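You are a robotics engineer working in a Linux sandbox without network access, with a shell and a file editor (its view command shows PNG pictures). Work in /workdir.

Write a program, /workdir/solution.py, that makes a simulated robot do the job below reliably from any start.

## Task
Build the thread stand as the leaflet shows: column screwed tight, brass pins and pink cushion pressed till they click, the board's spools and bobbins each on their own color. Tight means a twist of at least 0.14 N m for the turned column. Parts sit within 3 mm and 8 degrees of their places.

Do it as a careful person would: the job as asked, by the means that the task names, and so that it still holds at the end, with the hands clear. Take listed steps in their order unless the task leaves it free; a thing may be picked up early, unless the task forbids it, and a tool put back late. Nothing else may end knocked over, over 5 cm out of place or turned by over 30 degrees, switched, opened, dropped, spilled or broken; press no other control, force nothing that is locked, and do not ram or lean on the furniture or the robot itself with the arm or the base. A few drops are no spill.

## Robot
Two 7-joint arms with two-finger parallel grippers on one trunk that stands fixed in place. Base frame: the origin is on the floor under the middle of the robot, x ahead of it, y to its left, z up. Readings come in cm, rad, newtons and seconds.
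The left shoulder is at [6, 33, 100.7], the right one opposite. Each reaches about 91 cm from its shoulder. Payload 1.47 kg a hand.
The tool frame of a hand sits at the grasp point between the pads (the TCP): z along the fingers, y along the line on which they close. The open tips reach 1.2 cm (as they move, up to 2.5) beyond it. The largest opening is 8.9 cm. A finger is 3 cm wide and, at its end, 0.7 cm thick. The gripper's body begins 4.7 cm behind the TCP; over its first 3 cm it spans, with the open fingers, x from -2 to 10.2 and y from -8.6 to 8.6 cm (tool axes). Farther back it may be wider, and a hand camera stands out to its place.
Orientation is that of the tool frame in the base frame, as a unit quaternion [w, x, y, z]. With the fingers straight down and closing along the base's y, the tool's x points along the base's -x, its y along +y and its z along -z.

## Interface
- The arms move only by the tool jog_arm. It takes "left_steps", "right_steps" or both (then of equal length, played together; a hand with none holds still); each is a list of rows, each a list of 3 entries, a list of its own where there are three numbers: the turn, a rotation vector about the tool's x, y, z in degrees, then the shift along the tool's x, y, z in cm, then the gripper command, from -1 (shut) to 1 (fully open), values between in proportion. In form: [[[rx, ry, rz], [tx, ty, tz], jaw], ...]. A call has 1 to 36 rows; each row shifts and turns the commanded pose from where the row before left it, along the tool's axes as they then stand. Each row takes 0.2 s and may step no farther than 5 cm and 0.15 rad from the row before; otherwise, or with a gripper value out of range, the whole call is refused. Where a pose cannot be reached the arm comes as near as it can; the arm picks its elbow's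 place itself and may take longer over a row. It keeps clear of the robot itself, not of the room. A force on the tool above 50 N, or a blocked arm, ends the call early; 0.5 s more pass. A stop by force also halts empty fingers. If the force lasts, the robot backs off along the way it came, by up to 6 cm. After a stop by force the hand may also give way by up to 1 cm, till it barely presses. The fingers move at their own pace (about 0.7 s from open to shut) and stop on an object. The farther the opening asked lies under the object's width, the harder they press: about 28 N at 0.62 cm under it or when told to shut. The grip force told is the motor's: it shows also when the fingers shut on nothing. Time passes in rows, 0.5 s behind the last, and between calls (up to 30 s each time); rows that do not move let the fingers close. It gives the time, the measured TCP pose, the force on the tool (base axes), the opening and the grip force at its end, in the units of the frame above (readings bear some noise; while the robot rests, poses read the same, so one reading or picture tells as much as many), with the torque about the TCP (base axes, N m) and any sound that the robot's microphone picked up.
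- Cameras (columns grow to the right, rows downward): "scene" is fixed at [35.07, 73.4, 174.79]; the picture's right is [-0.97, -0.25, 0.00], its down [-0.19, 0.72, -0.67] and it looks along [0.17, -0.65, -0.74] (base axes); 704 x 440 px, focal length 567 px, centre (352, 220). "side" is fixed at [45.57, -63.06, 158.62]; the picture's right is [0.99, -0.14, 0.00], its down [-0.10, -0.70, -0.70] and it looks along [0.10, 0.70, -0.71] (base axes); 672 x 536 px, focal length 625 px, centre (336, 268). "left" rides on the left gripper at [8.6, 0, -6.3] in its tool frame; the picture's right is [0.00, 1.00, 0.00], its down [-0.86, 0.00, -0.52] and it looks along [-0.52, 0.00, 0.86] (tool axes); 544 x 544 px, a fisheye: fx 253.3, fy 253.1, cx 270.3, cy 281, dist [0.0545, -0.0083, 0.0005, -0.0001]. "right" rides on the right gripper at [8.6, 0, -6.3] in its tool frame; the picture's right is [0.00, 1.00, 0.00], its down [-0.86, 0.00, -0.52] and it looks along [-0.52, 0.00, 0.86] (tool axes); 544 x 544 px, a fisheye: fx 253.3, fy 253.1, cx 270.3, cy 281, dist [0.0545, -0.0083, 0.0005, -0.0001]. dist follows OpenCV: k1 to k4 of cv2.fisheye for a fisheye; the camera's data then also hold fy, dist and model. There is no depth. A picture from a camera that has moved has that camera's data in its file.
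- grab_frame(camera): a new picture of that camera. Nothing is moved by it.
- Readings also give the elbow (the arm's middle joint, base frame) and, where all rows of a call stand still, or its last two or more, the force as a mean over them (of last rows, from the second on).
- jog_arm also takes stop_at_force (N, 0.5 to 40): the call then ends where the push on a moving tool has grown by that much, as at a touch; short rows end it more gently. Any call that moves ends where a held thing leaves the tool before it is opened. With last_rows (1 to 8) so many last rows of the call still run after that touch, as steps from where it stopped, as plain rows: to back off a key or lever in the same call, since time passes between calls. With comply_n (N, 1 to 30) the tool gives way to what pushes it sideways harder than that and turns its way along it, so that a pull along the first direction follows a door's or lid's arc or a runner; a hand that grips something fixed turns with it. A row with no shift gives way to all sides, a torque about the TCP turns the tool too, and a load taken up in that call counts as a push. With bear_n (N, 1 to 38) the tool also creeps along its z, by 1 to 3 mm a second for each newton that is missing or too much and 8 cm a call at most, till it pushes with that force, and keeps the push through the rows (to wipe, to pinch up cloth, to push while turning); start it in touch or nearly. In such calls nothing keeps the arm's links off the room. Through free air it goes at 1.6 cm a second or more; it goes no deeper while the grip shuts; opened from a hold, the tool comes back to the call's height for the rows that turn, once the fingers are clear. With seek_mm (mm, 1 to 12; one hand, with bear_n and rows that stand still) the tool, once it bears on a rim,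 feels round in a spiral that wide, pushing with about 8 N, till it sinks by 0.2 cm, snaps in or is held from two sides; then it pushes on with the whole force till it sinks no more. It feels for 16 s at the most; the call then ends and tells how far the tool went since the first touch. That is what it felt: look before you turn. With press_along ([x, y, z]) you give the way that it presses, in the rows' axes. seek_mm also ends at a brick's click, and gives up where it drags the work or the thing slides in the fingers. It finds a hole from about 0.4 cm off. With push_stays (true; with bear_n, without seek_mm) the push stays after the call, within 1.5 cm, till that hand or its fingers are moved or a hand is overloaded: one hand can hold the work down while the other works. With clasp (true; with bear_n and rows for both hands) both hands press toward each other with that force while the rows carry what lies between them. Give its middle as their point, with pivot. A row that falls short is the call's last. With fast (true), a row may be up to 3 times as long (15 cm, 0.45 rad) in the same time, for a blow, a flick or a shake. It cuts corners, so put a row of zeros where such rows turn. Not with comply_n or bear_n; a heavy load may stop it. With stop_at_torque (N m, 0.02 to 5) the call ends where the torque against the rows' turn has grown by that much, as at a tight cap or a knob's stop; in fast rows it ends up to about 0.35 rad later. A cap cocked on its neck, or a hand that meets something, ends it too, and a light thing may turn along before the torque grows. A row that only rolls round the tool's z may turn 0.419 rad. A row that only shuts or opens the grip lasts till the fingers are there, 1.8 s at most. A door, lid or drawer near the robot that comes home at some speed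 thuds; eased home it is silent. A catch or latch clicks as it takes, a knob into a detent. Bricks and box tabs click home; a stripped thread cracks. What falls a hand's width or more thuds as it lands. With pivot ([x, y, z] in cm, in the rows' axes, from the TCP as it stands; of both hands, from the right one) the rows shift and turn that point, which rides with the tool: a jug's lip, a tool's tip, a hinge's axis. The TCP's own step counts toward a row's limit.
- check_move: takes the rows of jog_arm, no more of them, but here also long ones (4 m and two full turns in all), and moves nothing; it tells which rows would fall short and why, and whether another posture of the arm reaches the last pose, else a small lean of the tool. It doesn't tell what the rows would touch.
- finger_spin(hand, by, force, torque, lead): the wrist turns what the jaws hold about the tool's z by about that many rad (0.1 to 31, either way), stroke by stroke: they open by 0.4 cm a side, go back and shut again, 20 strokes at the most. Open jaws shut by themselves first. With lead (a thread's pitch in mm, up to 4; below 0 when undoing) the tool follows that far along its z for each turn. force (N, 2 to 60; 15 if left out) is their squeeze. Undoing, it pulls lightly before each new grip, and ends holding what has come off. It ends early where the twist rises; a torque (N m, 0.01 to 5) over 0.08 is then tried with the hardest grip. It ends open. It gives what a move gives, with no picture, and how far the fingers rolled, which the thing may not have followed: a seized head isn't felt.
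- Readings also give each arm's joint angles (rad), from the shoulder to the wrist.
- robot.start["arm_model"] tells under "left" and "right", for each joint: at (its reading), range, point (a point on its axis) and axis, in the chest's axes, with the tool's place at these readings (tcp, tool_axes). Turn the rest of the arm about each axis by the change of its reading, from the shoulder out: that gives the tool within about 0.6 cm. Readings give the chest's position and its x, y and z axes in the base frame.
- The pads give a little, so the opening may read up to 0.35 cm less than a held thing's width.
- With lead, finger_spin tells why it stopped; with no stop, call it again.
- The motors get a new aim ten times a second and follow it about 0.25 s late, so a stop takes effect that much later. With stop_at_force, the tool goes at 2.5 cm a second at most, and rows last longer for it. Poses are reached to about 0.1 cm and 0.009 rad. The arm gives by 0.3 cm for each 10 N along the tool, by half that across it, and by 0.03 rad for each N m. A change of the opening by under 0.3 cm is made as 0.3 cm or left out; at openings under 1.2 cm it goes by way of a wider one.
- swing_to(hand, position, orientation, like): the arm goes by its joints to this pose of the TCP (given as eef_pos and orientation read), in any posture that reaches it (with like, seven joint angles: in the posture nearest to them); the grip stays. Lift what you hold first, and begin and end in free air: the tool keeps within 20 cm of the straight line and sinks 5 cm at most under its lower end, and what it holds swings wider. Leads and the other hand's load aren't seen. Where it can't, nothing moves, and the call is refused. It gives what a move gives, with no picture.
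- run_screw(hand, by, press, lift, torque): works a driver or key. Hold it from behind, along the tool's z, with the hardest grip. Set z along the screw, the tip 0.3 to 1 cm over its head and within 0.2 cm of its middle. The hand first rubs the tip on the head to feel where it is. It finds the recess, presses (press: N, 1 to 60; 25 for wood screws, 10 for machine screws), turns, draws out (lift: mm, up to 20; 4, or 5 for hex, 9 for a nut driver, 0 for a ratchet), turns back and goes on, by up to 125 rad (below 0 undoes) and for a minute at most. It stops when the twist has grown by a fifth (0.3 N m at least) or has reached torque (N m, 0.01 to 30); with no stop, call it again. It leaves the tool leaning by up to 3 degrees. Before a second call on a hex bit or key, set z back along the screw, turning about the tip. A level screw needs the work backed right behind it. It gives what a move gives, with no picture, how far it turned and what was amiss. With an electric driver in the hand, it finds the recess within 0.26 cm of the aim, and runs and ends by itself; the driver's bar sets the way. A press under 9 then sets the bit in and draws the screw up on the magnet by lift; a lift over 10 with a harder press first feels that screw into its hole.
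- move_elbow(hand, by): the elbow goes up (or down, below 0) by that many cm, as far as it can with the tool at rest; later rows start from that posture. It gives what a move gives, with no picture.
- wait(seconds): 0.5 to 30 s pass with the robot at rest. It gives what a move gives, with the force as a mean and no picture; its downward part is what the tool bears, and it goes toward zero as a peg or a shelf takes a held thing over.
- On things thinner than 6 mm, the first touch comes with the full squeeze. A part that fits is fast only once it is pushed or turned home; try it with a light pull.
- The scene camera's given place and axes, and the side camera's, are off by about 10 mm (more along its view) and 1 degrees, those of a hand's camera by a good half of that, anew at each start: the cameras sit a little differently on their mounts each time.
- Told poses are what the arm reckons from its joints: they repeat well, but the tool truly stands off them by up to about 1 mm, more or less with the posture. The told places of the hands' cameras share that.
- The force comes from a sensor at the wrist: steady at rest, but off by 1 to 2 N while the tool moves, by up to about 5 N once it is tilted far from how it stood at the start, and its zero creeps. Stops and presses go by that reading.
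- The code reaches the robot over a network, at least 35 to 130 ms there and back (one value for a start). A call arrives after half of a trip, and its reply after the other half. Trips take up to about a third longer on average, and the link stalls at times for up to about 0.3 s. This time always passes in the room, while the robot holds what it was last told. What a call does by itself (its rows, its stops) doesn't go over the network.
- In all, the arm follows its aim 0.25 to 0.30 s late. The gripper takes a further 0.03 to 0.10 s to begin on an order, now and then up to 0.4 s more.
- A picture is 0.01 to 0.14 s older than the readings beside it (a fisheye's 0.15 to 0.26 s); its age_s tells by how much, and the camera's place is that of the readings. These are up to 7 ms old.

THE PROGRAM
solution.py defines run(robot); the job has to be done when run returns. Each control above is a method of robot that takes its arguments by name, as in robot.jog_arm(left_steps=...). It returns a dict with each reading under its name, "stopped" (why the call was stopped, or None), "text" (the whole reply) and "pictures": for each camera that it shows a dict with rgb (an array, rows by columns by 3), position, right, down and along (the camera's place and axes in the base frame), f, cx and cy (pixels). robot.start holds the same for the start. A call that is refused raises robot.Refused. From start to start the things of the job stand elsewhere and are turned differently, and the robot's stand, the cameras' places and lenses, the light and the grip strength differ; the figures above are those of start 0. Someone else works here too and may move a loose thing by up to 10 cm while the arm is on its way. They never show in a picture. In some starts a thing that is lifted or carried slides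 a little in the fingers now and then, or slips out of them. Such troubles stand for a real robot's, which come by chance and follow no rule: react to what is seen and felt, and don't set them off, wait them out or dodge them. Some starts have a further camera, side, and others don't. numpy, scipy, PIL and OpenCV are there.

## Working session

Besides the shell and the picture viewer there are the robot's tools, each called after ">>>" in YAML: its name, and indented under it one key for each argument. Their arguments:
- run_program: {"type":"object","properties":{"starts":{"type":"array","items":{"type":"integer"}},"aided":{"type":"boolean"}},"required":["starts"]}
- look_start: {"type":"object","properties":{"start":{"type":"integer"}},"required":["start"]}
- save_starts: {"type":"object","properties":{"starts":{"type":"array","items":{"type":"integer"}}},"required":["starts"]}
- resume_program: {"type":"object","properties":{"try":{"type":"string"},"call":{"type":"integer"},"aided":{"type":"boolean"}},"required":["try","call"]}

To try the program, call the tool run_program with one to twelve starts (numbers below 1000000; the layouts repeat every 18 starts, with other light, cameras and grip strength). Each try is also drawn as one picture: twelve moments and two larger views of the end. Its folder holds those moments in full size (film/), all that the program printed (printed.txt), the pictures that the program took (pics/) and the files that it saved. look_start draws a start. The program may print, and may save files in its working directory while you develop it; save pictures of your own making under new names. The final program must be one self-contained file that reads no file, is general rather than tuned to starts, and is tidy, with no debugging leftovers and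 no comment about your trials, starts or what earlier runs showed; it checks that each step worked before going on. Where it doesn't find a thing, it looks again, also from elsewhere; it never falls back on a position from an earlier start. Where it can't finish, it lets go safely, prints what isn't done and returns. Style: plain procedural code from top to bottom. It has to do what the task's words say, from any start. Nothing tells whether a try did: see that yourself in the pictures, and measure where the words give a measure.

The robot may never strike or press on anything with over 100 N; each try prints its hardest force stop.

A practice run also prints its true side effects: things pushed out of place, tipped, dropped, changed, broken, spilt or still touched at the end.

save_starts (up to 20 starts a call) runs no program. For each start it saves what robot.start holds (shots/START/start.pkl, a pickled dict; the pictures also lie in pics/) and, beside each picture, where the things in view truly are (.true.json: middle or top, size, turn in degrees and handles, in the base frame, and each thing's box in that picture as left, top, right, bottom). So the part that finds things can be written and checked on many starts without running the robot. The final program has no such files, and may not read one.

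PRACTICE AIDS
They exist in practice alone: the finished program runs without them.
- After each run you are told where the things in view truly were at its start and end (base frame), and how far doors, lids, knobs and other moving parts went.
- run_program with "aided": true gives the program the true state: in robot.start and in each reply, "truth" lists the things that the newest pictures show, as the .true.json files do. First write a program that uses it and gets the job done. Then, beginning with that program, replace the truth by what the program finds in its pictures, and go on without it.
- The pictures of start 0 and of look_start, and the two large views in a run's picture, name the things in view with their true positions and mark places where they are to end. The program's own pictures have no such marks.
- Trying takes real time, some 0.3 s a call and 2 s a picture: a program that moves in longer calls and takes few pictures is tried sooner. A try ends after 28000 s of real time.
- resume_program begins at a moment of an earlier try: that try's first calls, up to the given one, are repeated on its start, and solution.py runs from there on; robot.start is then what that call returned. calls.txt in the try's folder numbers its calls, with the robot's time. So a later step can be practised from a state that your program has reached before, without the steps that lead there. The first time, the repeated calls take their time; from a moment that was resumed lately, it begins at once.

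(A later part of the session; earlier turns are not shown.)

>>> run_program:
  starts: [100,101,102,103,104,105]

```text
start 100: the program ran to its end; ended at 1257 s after 676 calls; force stops 0; side effects: none; picture: runs/025_start100/film.png
truly, at the start (base frame, cm): green wooden spool middle [71.6, 44.5, 87.5], turned 9.0 degrees; green plastic bobbin middle [70.9, 27.4, 87.5], turned 52.0 degrees; red wooden spool middle [76.1, 34.1, 88.9], turned -113.0 degrees; red plastic bobbin middle [54.3, 29.3, 87.5], turned -5.0 degrees; blue wooden spool middle [70.9, 33.6, 88.9], turned 106.0 degrees; blue plastic bobbin middle [52.9, 38.3, 86.9], turned -82.0 degrees; yellow wooden spool middle [65.5, 25.3, 88.9], turned -12.0 degrees; yellow plastic bobbin middle [60.5, 33.5, 87.5], turned -55.0 degrees; cushion collar middle [66.1, -15.4, 87.7], turned -48.0 degrees; turned column middle [71.9, 20.9, 88.3], turned 5.0 degrees; brass pin middle [58.2, -3.5, 90.7], turned -90.0 degrees; brass pin middle [58.2, -8.3, 90.7], turned -90.0 degrees; brass pin middle [58.2, -13.1, 90.7], turned -90.0 degrees; brass pin middle [58.2, -17.9, 90.7], turned -90.0 degrees; pink cushion top middle [66.0, -23.5, 88.9], turned -173.0 degrees; thread stand base middle [64.0, 9.0, 88.5], turned -90.0 degrees
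truly, at the end (base frame, cm): green wooden spool middle [68.0, 4.9, 90.9], turned 61.0 degrees; green plastic bobbin middle [68.0, 4.8, 93.5], turned 30.0 degrees; red wooden spool middle [60.0, 13.3, 90.9], turned -135.0 degrees; red plastic bobbin middle [60.0, 13.2, 93.5], turned -20.0 degrees; blue wooden spool middle [68.3, 13.1, 90.9], turned 122.0 degrees; blue plastic bobbin middle [68.2, 13.1, 93.5], turned -176.0 degrees; yellow wooden spool middle [59.8, 4.9, 90.9], turned 4.0 degrees; yellow plastic bobbin middle [59.9, 5.0, 93.5], turned -86.0 degrees; cushion collar middle [64.0, 9.0, 98.2], turned -27.0 degrees; turned column middle [64.0, 9.0, 94.0], turned -30.0 degrees; brass pin middle [68.2, 13.0, 91.5], turned -68.0 degrees; brass pin middle [59.8, 5.0, 91.5], turned -82.0 degrees; brass pin middle [60.0, 13.2, 91.5], turned -68.0 degrees; brass pin middle [68.0, 4.8, 91.5], turned -82.0 degrees; pink cushion top middle [64.0, 9.0, 100.0], turned -150.0 degrees
The column is screwed in with 0.21 N m.
The thread stand is built.

start 101: the program ran to its end; ended at 903 s after 484 calls; force stops 0; side effects: none; picture: runs/025_start101/film.png
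truly, at the start (base frame, cm): green wooden spool middle [54.8, 40.9, 88.9], turned 70.0 degrees; green plastic bobbin middle [53.1, 35.9, 86.6], turned 18.0 degrees; red wooden spool middle [64.5, 32.6, 88.9], turned -54.0 degrees; red plastic bobbin middle [63.4, 41.2, 87.5], turned 76.0 degrees; blue wooden spool middle [55.0, 25.0, 88.9], turned -46.0 degrees; blue plastic bobbin middle [69.8, 26.5, 87.5], turned -57.0 degrees; yellow wooden spool middle [78.0, 37.5, 88.4], turned -87.0 degrees; yellow plastic bobbin middle [66.9, 21.2, 87.5], turned 5.0 degrees; cushion collar middle [65.7, -16.0, 87.7], turned -139.0 degrees; turned column middle [52.5, -1.9, 87.8], turned -44.0 degrees; brass pin middle [58.2, -3.5, 90.7], turned -90.0 degrees; brass pin middle [58.2, -8.3, 90.7], turned -90.0 degrees; brass pin middle [58.2, -13.1, 90.7], turned -90.0 degrees; brass pin middle [58.2, -17.9, 90.7], turned -90.0 degrees; pink cushion top middle [52.5, -22.5, 88.5], turned 7.0 degrees; thread stand base middle [64.0, 9.0, 88.5], turned -90.0 degrees
truly, at the end (base frame, cm): green wooden spool middle [68.0, 5.0, 90.9], turned 175.0 degrees; green plastic bobbin middle [68.0, 5.0, 93.5], turned 119.0 degrees; red wooden spool middle [59.8, 13.2, 90.9], turned -76.0 degrees; red plastic bobbin middle [59.9, 13.2, 93.5], turned 52.0 degrees; blue wooden spool middle [68.1, 13.2, 90.9], turned -18.0 degrees; blue plastic bobbin middle [68.1, 13.2, 93.5], turned -72.0 degrees; yellow wooden spool middle [59.9, 4.9, 90.9], turned -119.0 degrees; yellow plastic bobbin middle [59.9, 5.0, 93.5], turned -2.0 degrees; cushion collar middle [63.9, 9.0, 98.2], turned -117.0 degrees; turned column middle [63.9, 9.0, 94.0], turned 68.0 degrees; brass pin middle [68.0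, 13.1, 91.5], turned -60.0 degrees; brass pin middle [59.8, 4.9, 91.5], turned -83.0 degrees; brass pin middle [59.8, 13.1, 91.5], turned -67.0 degrees; brass pin middle [68.0, 4.9, 91.5], turned -82.0 degrees; pink cushion top middle [63.9, 9.0, 100.0], turned 36.0 degrees
The column is screwed in with 0.23 N m.
The thread stand is built.

start 102: the program ran to its end; ended at 914 s after 481 calls; force stops 0; side effects: none; picture: runs/025_start102/film.png
truly, at the start (base frame, cm): green wooden spool middle [65.8, 33.9, 88.4], turned 104.0 degrees; green plastic bobbin middle [50.2, 20.0, 87.5], turned -70.0 degrees; red wooden spool middle [70.0, 26.2, 88.9], turned -41.0 degrees; red plastic bobbin middle [61.8, 8.4, 87.5], turned -48.0 degrees; blue wooden spool middle [49.2, 35.5, 87.5], turned 168.0 degrees; blue plastic bobbin middle [62.2, 20.7, 87.5], turned -48.0 degrees; yellow wooden spool middle [61.4, 14.2, 88.9], turned -81.0 degrees; yellow plastic bobbin middle [66.6, 15.0, 87.5], turned -89.0 degrees; cushion collar middle [48.1, -25.6, 87.4], turned -100.0 degrees; turned column middle [56.4, -29.3, 88.3], turned -7.0 degrees; brass pin middle [53.2, -13.5, 90.7], turned -90.0 degrees; brass pin middle [53.2, -18.3, 90.7], turned -90.0 degrees; brass pin middle [53.2, -23.1, 90.7], turned -90.0 degrees; brass pin middle [53.2, -27.9, 90.7], turned -90.0 degrees; pink cushion top middle [65.6, -26.6, 88.9], turned -66.0 degrees; thread stand base middle [59.0, -1.0, 88.5], turned -90.0 degrees
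truly, at the end (base frame, cm): green wooden spool middle [63.0, -5.1, 90.9], turned 36.0 degrees; green plastic bobbin middle [63.1, -5.1, 93.5], turned -91.0 degrees; red wooden spool middle [55.1, 3.2, 90.9], turned -62.0 degrees; red plastic bobbin middle [55.0, 3.1, 93.5], turned -108.0 degrees; blue wooden spool middle [63.3, 3.1, 90.9], turned -87.0 degrees; blue plastic bobbin middle [63.2, 3.1, 93.5], turned -60.0 degrees; yellow wooden spool middle [54.9, -5.0, 90.9], turned -53.0 degrees; yellow plastic bobbin middle [54.8, -5.0, 93.5], turned -127.0 degrees; cushion collar middle [59.0, -1.0, 98.2], turned -82.0 degrees; turned column middle [59.0, -1.0, 94.0], turned 92.0 degrees; brass pin middle [63.2, 3.1, 91.5], turned -45.0 degrees; brass pin middle [63.0, -5.1, 91.5], turned -105.0 degrees; brass pin middle [55.0, 3.2, 91.5], turned -105.0 degrees; brass pin middle [54.8, -5.0, 91.5], turned -67.0 degrees; pink cushion top middle [59.0, -1.0, 100.0], turned -36.0 degrees
The column is screwed in with 0.20 N m.
The thread stand is built.

start 103: the program ran to its end; ended at 991 s after 534 calls; force stops 0; side effects: none; picture: runs/025_start103/film.png
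truly, at the start (base frame, cm): green wooden spool middle [80.1, 28.9, 87.5], turned 73.0 degrees; green plastic bobbin middle [61.2, 16.5, 87.5], turned 48.0 degrees; red wooden spool middle [52.4, 15.3, 88.4], turned -178.0 degrees; red plastic bobbin middle [66.3, 17.3, 87.5], turned 109.0 degrees; blue wooden spool middle [69.2, 34.9, 88.9], turned 89.0 degrees; blue plastic bobbin middle [70.9, 15.4, 87.5], turned -78.0 degrees; yellow wooden spool middle [54.6, 35.8, 88.9], turned -40.0 degrees; yellow plastic bobbin middle [67.1, 30.4, 87.5], turned 80.0 degrees; cushion collar middle [56.3, -28.0, 87.7], turned 77.0 degrees; turned column middle [61.8, -10.4, 88.3], turned -12.0 degrees; brass pin middle [58.2, -8.5, 90.7], turned -90.0 degrees; brass pin middle [58.2, -13.3, 90.7], turned -90.0 degrees; brass pin middle [58.2, -18.1, 90.7], turned -90.0 degrees; brass pin middle [58.2, -22.9, 90.7], turned -90.0 degrees; pink cushion top middle [73.9, -22.7, 88.9], turned -94.0 degrees; thread stand base middle [64.0, 4.0, 88.5], turned -90.0 degrees
truly, at the end (base frame, cm): green wooden spool middle [68.1, -0.1, 90.9], turned 27.0 degrees; green plastic bobbin middle [68.0, -0.2, 93.5], turned 52.0 degrees; red wooden spool middle [60.1, 8.2, 90.9], turned 179.0 degrees; red plastic bobbin middle [60.0, 8.2, 93.5], turned 101.0 degrees; blue wooden spool middle [68.3, 7.9, 90.9], turned -9.0 degrees; blue plastic bobbin middle [68.2, 8.0, 93.5], turned -55.0 degrees; yellow wooden spool middle [59.8, -0.1, 90.9], turned -30.0 degrees; yellow plastic bobbin middle [59.8, 0.0, 93.5], turned 57.0 degrees; cushion collar middle [64.0, 4.0, 98.2], turned 92.0 degrees; turned column middle [64.0, 4.0, 94.0], turned 90.0 degrees; brass pin middle [60.0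, 8.2, 91.5], turned -75.0 degrees; brass pin middle [68.0, -0.2, 91.5], turned -90.0 degrees; brass pin middle [68.2, 8.0, 91.5], turned -113.0 degrees; brass pin middle [59.8, 0.0, 91.5], turned -67.0 degrees; pink cushion top middle [64.0, 4.0, 100.0], turned -72.0 degrees
The column is screwed in with 0.22 N m.
The thread stand is built.

start 104: the program ran to its end; ended at 1010 s after 588 calls; force stops 0; side effects: none; picture: runs/025_start104/film.png
truly, at the start (base frame, cm): green wooden spool middle [70.2, 39.0, 88.4], turned -83.0 degrees; green plastic bobbin middle [71.1, 25.4, 87.5], turned 99.0 degrees; red wooden spool middle [79.8, 35.7, 88.9], turned 112.0 degrees; red plastic bobbin middle [60.4, 18.4, 87.5], turned -152.0 degrees; blue wooden spool middle [69.9, 20.7, 88.9], turned 133.0 degrees; blue plastic bobbin middle [60.1, 38.1, 86.6], turned 152.0 degrees; yellow wooden spool middle [56.1, 10.5, 87.5], turned 89.0 degrees; yellow plastic bobbin middle [62.8, 24.0, 87.5], turned 53.0 degrees; cushion collar middle [58.1, -12.7, 87.4], turned 13.0 degrees; turned column middle [69.8, -6.5, 88.3], turned 84.0 degrees; brass pin middle [63.2, -8.5, 90.7], turned -90.0 degrees; brass pin middle [63.2, -13.3, 90.7], turned -90.0 degrees; brass pin middle [63.2, -18.1, 90.7], turned -90.0 degrees; brass pin middle [63.2, -22.9, 90.7], turned -90.0 degrees; pink cushion top middle [80.0, -26.8, 88.9], turned 151.0 degrees
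truly, at the end (base frame, cm): green wooden spool middle [73.1, -0.2, 90.9], turned -127.0 degrees; green plastic bobbin middle [73.1, -0.2, 93.5], turned 70.0 degrees; red wooden spool middle [65.0, 8.2, 90.9], turned 88.0 degrees; red plastic bobbin middle [65.0, 8.1, 93.5], turned -160.0 degrees; blue wooden spool middle [73.2, 8.1, 90.9], turned 103.0 degrees; blue plastic bobbin middle [73.2, 8.0, 93.5], turned -1.0 degrees; yellow wooden spool middle [64.9, -0.1, 90.9], turned 57.0 degrees; yellow plastic bobbin middle [64.9, 0.0, 93.5], turned 38.0 degrees; cushion collar middle [69.0, 4.0, 98.2], turned 116.0 degrees; turned column middle [69.0, 4.0, 94.0], turned 176.0 degrees; brass pin middle [73.2, 8.0, 91.5], turned -120.0 degrees; brass pin middle [65.0, 8.2, 91.5], turned -82.0 degrees; brass pin middle [73.0, -0.2, 91.5], turned -53.0 degrees; brass pin middle [64.8, 0.0, 91.5], turned -68.0 degrees; pink cushion top middle [69.0, 4.0, 100.0], turned 174.0 degrees
The column is screwed in with 0.24 N m.
The thread stand is built.

start 105: the program ran to its end; ended at 1098 s after 600 calls; force stops 0; side effects: none; picture: runs/025_start105/film.png
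truly, at the start (base frame, cm): green wooden spool middle [52.2, 34.2, 88.9], turned -26.0 degrees; green plastic bobbin middle [51.3, 21.8, 87.5], turned 120.0 degrees; red wooden spool middle [54.7, 41.4, 88.9], turned -154.0 degrees; red plastic bobbin middle [68.0, 39.9, 87.5], turned -54.0 degrees; blue wooden spool middle [66.4, 24.7, 88.9], turned -26.0 degrees; blue plastic bobbin middle [47.4, 12.7, 86.6], turned -11.0 degrees; yellow wooden spool middle [58.5, 32.1, 88.9], turned 172.0 degrees; yellow plastic bobbin middle [72.7, 34.9, 86.6], turned -29.0 degrees; cushion collar middle [65.0, -4.2, 87.7], turned 18.0 degrees; turned column middle [68.5, -27.0, 87.4], turned 88.0 degrees; brass pin middle [53.2, -3.5, 90.7], turned -90.0 degrees; brass pin middle [53.2, -8.3, 90.7], turned -90.0 degrees; brass pin middle [53.2, -13.1, 90.7], turned -90.0 degrees; brass pin middle [53.2, -17.9, 90.7], turned -90.0 degrees; pink cushion top middle [67.3, -17.6, 88.9], turned -166.0 degrees; thread stand base middle [59.0, 9.0, 88.5], turned -90.0 degrees
truly, at the end (base frame, cm): green wooden spool middle [63.2, 4.8, 90.9], turned -49.0 degrees; green plastic bobbin middle [63.1, 4.8, 93.5], turned 91.0 degrees; red wooden spool middle [55.0, 13.2, 90.9], turned 175.0 degrees; red plastic bobbin middle [54.9, 13.2, 93.5], turned -86.0 degrees; blue wooden spool middle [63.3, 13.1, 90.9], turned -108.0 degrees; blue plastic bobbin middle [63.2, 13.1, 93.5], turned 33.0 degrees; yellow wooden spool middle [54.9, 5.0, 90.9], turned -173.0 degrees; yellow plastic bobbin middle [54.8, 4.9, 93.5], turned -52.0 degrees; cushion collar middle [59.1, 9.0, 98.2], turned 34.0 degrees; turned column middle [59.0, 9.0, 94.0], turned -107.0 degrees; brass pin middle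 [63.1, 13.1, 91.5], turned -45.0 degrees; brass pin middle [54.9, 4.9, 91.5], turned -135.0 degrees; brass pin middle [63.1, 4.8, 91.5], turned -75.0 degrees; brass pin middle [54.9, 13.1, 91.6], turned -68.0 degrees; pink cushion top middle [59.0, 9.0, 100.0], turned -144.0 degrees
The column is screwed in with 0.23 N m.
The thread stand is built.
```

View /workdir/runs/025_start100/film.png

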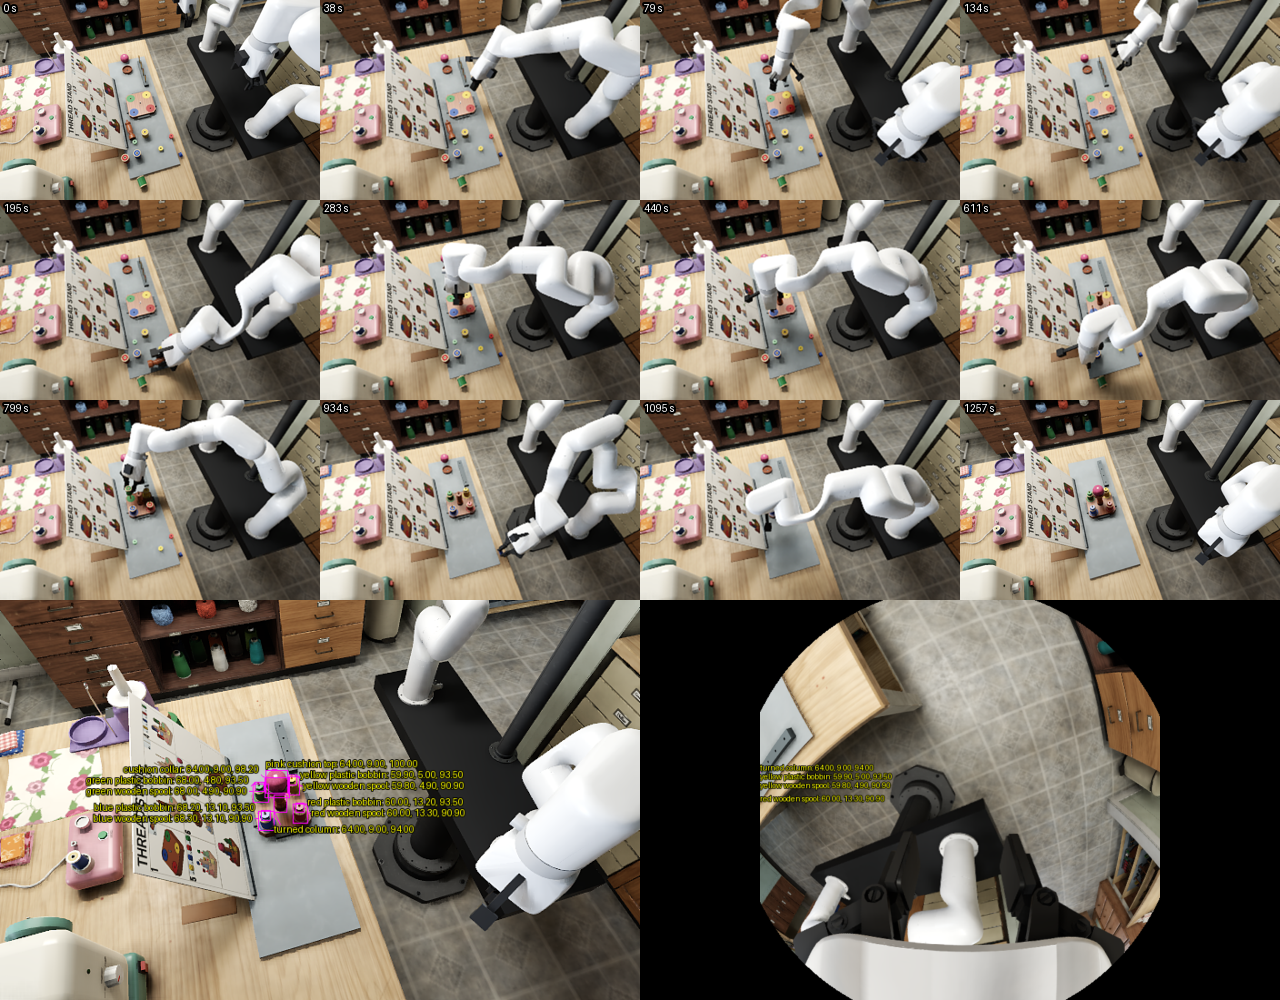

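```bash
cd /workdir; ls runs/025_start100; head -5 runs/025_start100/calls.txt | cut -c1-250; for s in 100 101 102 103 104 105; do echo $s $(grep -c "left the tool" runs/025_start$s/calls.txt) $(grep -c -i "thud" runs/025_start$s/calls.txt) $(grep -c -i "snap" runs/025_start$s/calls.txt); done
```

```text
calls.txt
film
film.png
pics
printed.txt
solution.py
1 0.1 s check_move
2 7.0 s jog_arm
3 7.2 s check_move
4 15.1 s jog_arm
5 16.0 s jog_arm
100 0 0 0
101 0 0 0
102 0 0 0
103 0 0 0
104 0 0 0
105 0 0 0
```

>>> run_program:
  starts: [106,107,108,109,110,111]

```text
start 106: the program ran to its end; ended at 935 s after 501 calls; force stops 0; side effects: none; picture: runs/026_start106/film.png
truly, at the start (base frame, cm): green wooden spool middle [68.3, 13.0, 88.9], turned 172.0 degrees; green plastic bobbin middle [73.7, 18.1, 87.5], turned -162.0 degrees; red wooden spool middle [54.4, 24.7, 88.9], turned 126.0 degrees; red plastic bobbin middle [67.0, -17.2, 87.5], turned 146.0 degrees; blue wooden spool middle [66.4, 18.2, 88.9], turned 92.0 degrees; blue plastic bobbin middle [65.7, 6.3, 87.5], turned -135.0 degrees; yellow wooden spool middle [59.7, 13.1, 88.9], turned -133.0 degrees; yellow plastic bobbin middle [72.5, 22.4, 87.5], turned 144.0 degrees; cushion collar middle [67.2, -27.6, 87.7], turned 1.0 degrees; turned column middle [61.5, -20.0, 88.3], turned -170.0 degrees; brass pin middle [58.2, -18.5, 90.7], turned -90.0 degrees; brass pin middle [58.2, -23.3, 90.7], turned -90.0 degrees; brass pin middle [58.2, -28.1, 90.7], turned -90.0 degrees; brass pin middle [58.2, -32.9, 90.7], turned -90.0 degrees; pink cushion top middle [64.8, -37.3, 88.9], turned 5.0 degrees; thread stand base middle [64.0, -6.0, 88.5], turned -90.0 degrees
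truly, at the end (base frame, cm): green wooden spool middle [68.1, -10.1, 90.9], turned 157.0 degrees; green plastic bobbin middle [68.1, -10.2, 93.5], turned 175.0 degrees; red wooden spool middle [60.0, -1.9, 90.9], turned 105.0 degrees; red plastic bobbin middle [59.9, -1.8, 93.5], turned 154.0 degrees; blue wooden spool middle [68.2, -2.0, 90.9], turned 40.0 degrees; blue plastic bobbin middle [68.2, -2.0, 93.5], turned -142.0 degrees; yellow wooden spool middle [59.8, -9.9, 90.9], turned -149.0 degrees; yellow plastic bobbin middle [59.8, -9.9, 93.5], turned 121.0 degrees; cushion collar middle [64.0, -5.9, 98.2], turned 24.0 degrees; turned column middle [64.0, -6.0, 94.0], turned 171.0 degrees; brass pin middle [68.1, -10.2, 91.5], turned -37.0 degrees; brass pin middle [60.0, -1.8, 91.5], turned -104.0 degrees; brass pin middle [59.8, -10.0, 91.5], turned -75.0 degrees; brass pin middle [68.2, -2.0, 91.5], turned -60.0 degrees; pink cushion top middle [64.0, -6.0, 100.0], turned 35.0 degrees
The column is screwed in with 0.21 N m.
The thread stand is built.

start 107: the program ran to its end; ended at 937 s after 492 calls; force stops 0; side effects: none; picture: runs/026_start107/film.png
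truly, at the start (base frame, cm): green wooden spool middle [49.4, 21.7, 88.9], turned 48.0 degrees; green plastic bobbin middle [60.3, 16.5, 87.5], turned -157.0 degrees; red wooden spool middle [73.7, 24.5, 88.0], turned 45.0 degrees; red plastic bobbin middle [47.5, -14.2, 86.9], turned 86.0 degrees; blue wooden spool middle [64.9, 29.0, 88.9], turned -25.0 degrees; blue plastic bobbin middle [73.5, 30.6, 86.6], turned 18.0 degrees; yellow wooden spool middle [45.9, 2.7, 87.5], turned -90.0 degrees; yellow plastic bobbin middle [60.5, 23.7, 87.5], turned 80.0 degrees; cushion collar middle [48.0, -21.5, 87.4], turned -1.0 degrees; turned column middle [64.4, 11.2, 88.3], turned -22.0 degrees; brass pin middle [53.2, -13.5, 90.7], turned -90.0 degrees; brass pin middle [53.2, -18.3, 90.7], turned -90.0 degrees; brass pin middle [53.2, -23.1, 90.7], turned -90.0 degrees; brass pin middle [53.2, -27.9, 90.7], turned -90.0 degrees; pink cushion top middle [60.5, -23.8, 88.9], turned 43.0 degrees; thread stand base middle [59.0, -1.0, 88.5], turned -90.0 degrees
truly, at the end (base frame, cm): green wooden spool middle [63.0, -5.1, 90.9], turned 92.0 degrees; green plastic bobbin middle [63.0, -5.2, 93.5], turned -172.0 degrees; red wooden spool middle [55.0, 3.1, 90.9], turned 75.0 degrees; red plastic bobbin middle [54.9, 3.1, 93.5], turned 150.0 degrees; blue wooden spool middle [63.3, 3.0, 90.9], turned -10.0 degrees; blue plastic bobbin middle [63.2, 3.0, 93.5], turned -3.0 degrees; yellow wooden spool middle [54.7, -5.0, 90.9], turned 108.0 degrees; yellow plastic bobbin middle [54.8, -5.1, 93.5], turned -13.0 degrees; cushion collar middle [59.0, -1.0, 98.2], turned 14.0 degrees; turned column middle [59.0, -1.0, 94.0], turned 24.0 degrees; brass pin middle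 [63.2, 3.0, 91.5], turned -45.0 degrees; brass pin middle [63.0, -5.2, 91.5], turned -105.0 degrees; brass pin middle [54.9, 3.2, 91.5], turned -104.0 degrees; brass pin middle [54.8, -5.0, 91.5], turned -68.0 degrees; pink cushion top middle [59.0, -1.0, 100.0], turned 66.0 degrees
The column is screwed in with 0.20 N m.
The thread stand is built.

start 108: the program ran to its end; ended at 1045 s after 556 calls; force stops 0; side effects: none; picture: runs/026_start108/film.png
truly, at the start (base frame, cm): green wooden spool middle [65.0, 20.0, 88.9], turned -104.0 degrees; green plastic bobbin middle [72.3, 27.8, 86.6], turned -14.0 degrees; red wooden spool middle [56.4, 36.1, 87.5], turned 177.0 degrees; red plastic bobbin middle [57.2, -15.4, 87.5], turned -61.0 degrees; blue wooden spool middle [53.8, 24.4, 88.9], turned 176.0 degrees; blue plastic bobbin middle [59.3, 10.4, 87.5], turned 39.0 degrees; yellow wooden spool middle [53.6, 16.7, 88.9], turned 145.0 degrees; yellow plastic bobbin middle [73.0, 22.2, 86.9], turned -90.0 degrees; cushion collar middle [62.0, -28.2, 87.7], turned 138.0 degrees; turned column middle [48.4, -11.1, 88.0], turned -43.0 degrees; brass pin middle [53.2, -13.5, 90.7], turned -90.0 degrees; brass pin middle [53.2, -18.3, 90.7], turned -90.0 degrees; brass pin middle [53.2, -23.1, 90.7], turned -90.0 degrees; brass pin middle [53.2, -27.9, 90.7], turned -90.0 degrees; pink cushion top middle [70.1, -28.1, 88.9], turned -10.0 degrees; thread stand base middle [59.0, -1.0, 88.5], turned -90.0 degrees
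truly, at the end (base frame, cm): green wooden spool middle [63.1, -5.0, 90.9], turned -84.0 degrees; green plastic bobbin middle [63.1, -5.1, 93.5], turned -44.0 degrees; red wooden spool middle [54.9, 3.2, 90.9], turned 170.0 degrees; red plastic bobbin middle [55.0, 3.2, 93.5], turned -54.0 degrees; blue wooden spool middle [63.2, 3.0, 90.9], turned -160.0 degrees; blue plastic bobbin middle [63.2, 3.1, 93.5], turned 32.0 degrees; yellow wooden spool middle [54.8, -5.1, 90.9], turned -177.0 degrees; yellow plastic bobbin middle [54.9, -5.0, 93.5], turned 119.0 degrees; cushion collar middle [59.0, -1.0, 98.2], turned 167.0 degrees; turned column middle [59.0, -1.0, 94.0], turned 17.0 degrees; brass pin middle [54.9, -5.0, 91.6], turned -82.0 degrees; brass pin middle [63.2, 3.1, 91.5], turned -67.0 degrees; brass pin middle [63.1, -5.1, 91.5], turned -105.0 degrees; brass pin middle [55.0, 3.2, 91.5], turned -90.0 degrees; pink cushion top middle [59.0, -1.0, 100.0], turned 35.0 degrees
The column is screwed in with 0.20 N m.
The thread stand is built.

start 109: the program ran to its end; ended at 998 s after 552 calls; force stops 0; side effects: none; picture: runs/026_start109/film.png
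truly, at the start (base frame, cm): green wooden spool middle [78.7, 24.9, 87.5], turned 87.0 degrees; green plastic bobbin middle [70.5, 9.3, 87.5], turned -159.0 degrees; red wooden spool middle [54.6, 22.4, 88.9], turned 151.0 degrees; red plastic bobbin middle [69.1, 13.8, 87.5], turned -52.0 degrees; blue wooden spool middle [54.9, 12.3, 88.9], turned -158.0 degrees; blue plastic bobbin middle [65.4, 3.1, 87.5], turned 18.0 degrees; yellow wooden spool middle [54.4, 3.4, 88.9], turned 3.0 degrees; yellow plastic bobbin middle [74.6, 19.7, 87.5], turned -94.0 degrees; cushion collar middle [64.5, -30.5, 87.7], turned -50.0 degrees; turned column middle [67.2, -22.2, 88.3], turned -111.0 degrees; brass pin middle [58.2, -18.5, 90.7], turned -90.0 degrees; brass pin middle [58.2, -23.3, 90.7], turned -90.0 degrees; brass pin middle [58.2, -28.1, 90.7], turned -90.0 degrees; brass pin middle [58.2, -32.9, 90.7], turned -90.0 degrees; pink cushion top middle [78.4, -34.2, 88.5], turned 22.0 degrees
truly, at the end (base frame, cm): green wooden spool middle [67.9, -10.1, 90.9], turned -154.0 degrees; green plastic bobbin middle [68.0, -10.2, 93.5], turned -179.0 degrees; red wooden spool middle [60.0, -1.9, 90.9], turned 128.0 degrees; red plastic bobbin middle [60.0, -1.9, 93.5], turned -67.0 degrees; blue wooden spool middle [68.2, -2.0, 90.9], turned 164.0 degrees; blue plastic bobbin middle [68.2, -1.9, 93.5], turned -20.0 degrees; yellow wooden spool middle [59.8, -10.0, 90.9], turned 16.0 degrees; yellow plastic bobbin middle [59.8, -10.1, 93.5], turned -118.0 degrees; cushion collar middle [64.0, -5.9, 98.2], turned -26.0 degrees; turned column middle [64.0, -6.0, 94.0], turned -153.0 degrees; brass pin middle [68.2, -1.9, 91.5], turned -67.0 degrees; brass pin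 middle [60.0, -1.8, 91.5], turned -105.0 degrees; brass pin middle [59.8, -10.0, 91.5], turned -75.0 degrees; brass pin middle [68.0, -10.1, 91.5], turned -22.0 degrees; pink cushion top middle [64.0, -6.0, 100.0], turned 83.0 degrees
The column is screwed in with 0.21 N m.
The thread stand is built.

start 110: the program ran to its end; ended at 1153 s after 659 calls; force stops 0; side effects: none; picture: runs/026_start110/film.png
truly, at the start (base frame, cm): green wooden spool middle [56.8, 16.4, 88.9], turned 38.0 degrees; green plastic bobbin middle [65.6, -7.6, 87.5], turned -1.0 degrees; red wooden spool middle [54.9, 35.8, 88.9], turned -139.0 degrees; red plastic bobbin middle [53.6, -8.4, 87.1], turned 5.0 degrees; blue wooden spool middle [61.5, 30.5, 88.9], turned 160.0 degrees; blue plastic bobbin middle [74.9, 32.0, 87.5], turned -103.0 degrees; yellow wooden spool middle [54.3, 29.7, 88.9], turned 132.0 degrees; yellow plastic bobbin middle [63.9, 19.1, 87.5], turned -32.0 degrees; cushion collar middle [65.6, -15.6, 87.7], turned -180.0 degrees; turned column middle [61.8, -28.2, 88.3], turned -99.0 degrees; brass pin middle [58.2, -8.5, 90.7], turned -90.0 degrees; brass pin middle [58.2, -13.3, 90.7], turned -90.0 degrees; brass pin middle [58.2, -18.1, 90.7], turned -90.0 degrees; brass pin middle [58.2, -22.9, 90.7], turned -90.0 degrees; pink cushion top middle [70.8, -27.1, 88.9], turned 65.0 degrees; thread stand base middle [64.0, 4.0, 88.5], turned -90.0 degrees
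truly, at the end (base frame, cm): green wooden spool middle [68.0, -0.3, 90.9], turned 45.0 degrees; green plastic bobbin middle [68.0, -0.3, 93.5], turned 6.0 degrees; red wooden spool middle [59.9, 8.2, 90.9], turned -174.0 degrees; red plastic bobbin middle [60.0, 8.1, 93.5], turned 19.0 degrees; blue wooden spool middle [68.2, 7.9, 90.9], turned 95.0 degrees; blue plastic bobbin middle [68.2, 8.0, 93.5], turned -130.0 degrees; yellow wooden spool middle [59.8, -0.1, 90.9], turned 148.0 degrees; yellow plastic bobbin middle [59.8, 0.0, 93.5], turned -51.0 degrees; cushion collar middle [64.0, 4.0, 98.2], turned -165.0 degrees; turned column middle [64.0, 4.0, 94.0], turned 58.0 degrees; brass pin middle [60.0, 8.1, 91.5], turned -74.0 degrees; brass pin middle [68.0, -0.2, 91.5], turned -83.0 degrees; brass pin middle [68.2, 8.0, 91.5], turned -112.0 degrees; brass pin middle [59.8, 0.0, 91.5], turned -67.0 degrees; pink cushion top middle [64.0, 4.0, 100.0], turned 63.0 degrees
The column is screwed in with 0.24 N m.
The thread stand is built.

start 111: the program ran to its end; ended at 1065 s after 577 calls; force stops 0; side effects: none; picture: runs/026_start111/film.png
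truly, at the start (base frame, cm): green wooden spool middle [63.2, 35.7, 87.5], turned -174.0 degrees; green plastic bobbin middle [53.5, 2.3, 87.1], turned 8.0 degrees; red wooden spool middle [55.4, 27.8, 88.9], turned -10.0 degrees; red plastic bobbin middle [62.1, -10.9, 87.5], turned -95.0 degrees; blue wooden spool middle [63.5, 11.0, 88.9], turned -107.0 degrees; blue plastic bobbin middle [63.0, 18.2, 87.5], turned 111.0 degrees; yellow wooden spool middle [79.4, 27.6, 87.5], turned -101.0 degrees; yellow plastic bobbin middle [54.4, 21.4, 87.5], turned 111.0 degrees; cushion collar middle [77.9, -29.9, 87.4], turned -79.0 degrees; turned column middle [67.3, 16.4, 88.3], turned -92.0 degrees; brass pin middle [58.2, -13.5, 90.7], turned -90.0 degrees; brass pin middle [58.2, -18.3, 90.7], turned -90.0 degrees; brass pin middle [58.2, -23.1, 90.7], turned -90.0 degrees; brass pin middle [58.2, -27.9, 90.7], turned -90.0 degrees; pink cushion top middle [69.3, -20.5, 88.9], turned 177.0 degrees
truly, at the end (base frame, cm): green wooden spool middle [68.1, -5.1, 90.9], turned -105.0 degrees; green plastic bobbin middle [68.0, -5.1, 93.5], turned -73.0 degrees; red wooden spool middle [60.0, 3.2, 90.9], turned -32.0 degrees; red plastic bobbin middle [60.0, 3.2, 93.5], turned -22.0 degrees; blue wooden spool middle [68.3, 3.0, 90.9], turned -151.0 degrees; blue plastic bobbin middle [68.2, 3.1, 93.5], turned 110.0 degrees; yellow wooden spool middle [59.9, -5.0, 90.9], turned 69.0 degrees; yellow plastic bobbin middle [59.9, -5.0, 93.5], turned 96.0 degrees; cushion collar middle [64.0, -0.9, 98.2], turned -25.0 degrees; turned column middle [64.0, -1.0, 94.0], turned -15.0 degrees; brass pin middle [60.0, 3.2, 91.5], turned -105.0 degrees; brass pin middle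 [68.2, 3.1, 91.5], turned -59.0 degrees; brass pin middle [68.0, -5.2, 91.5], turned -38.0 degrees; brass pin middle [59.8, -5.0, 91.5], turned -68.0 degrees; pink cushion top middle [64.0, -1.0, 100.0], turned -168.0 degrees
The column is screwed in with 0.23 N m.
The thread stand is built.
```

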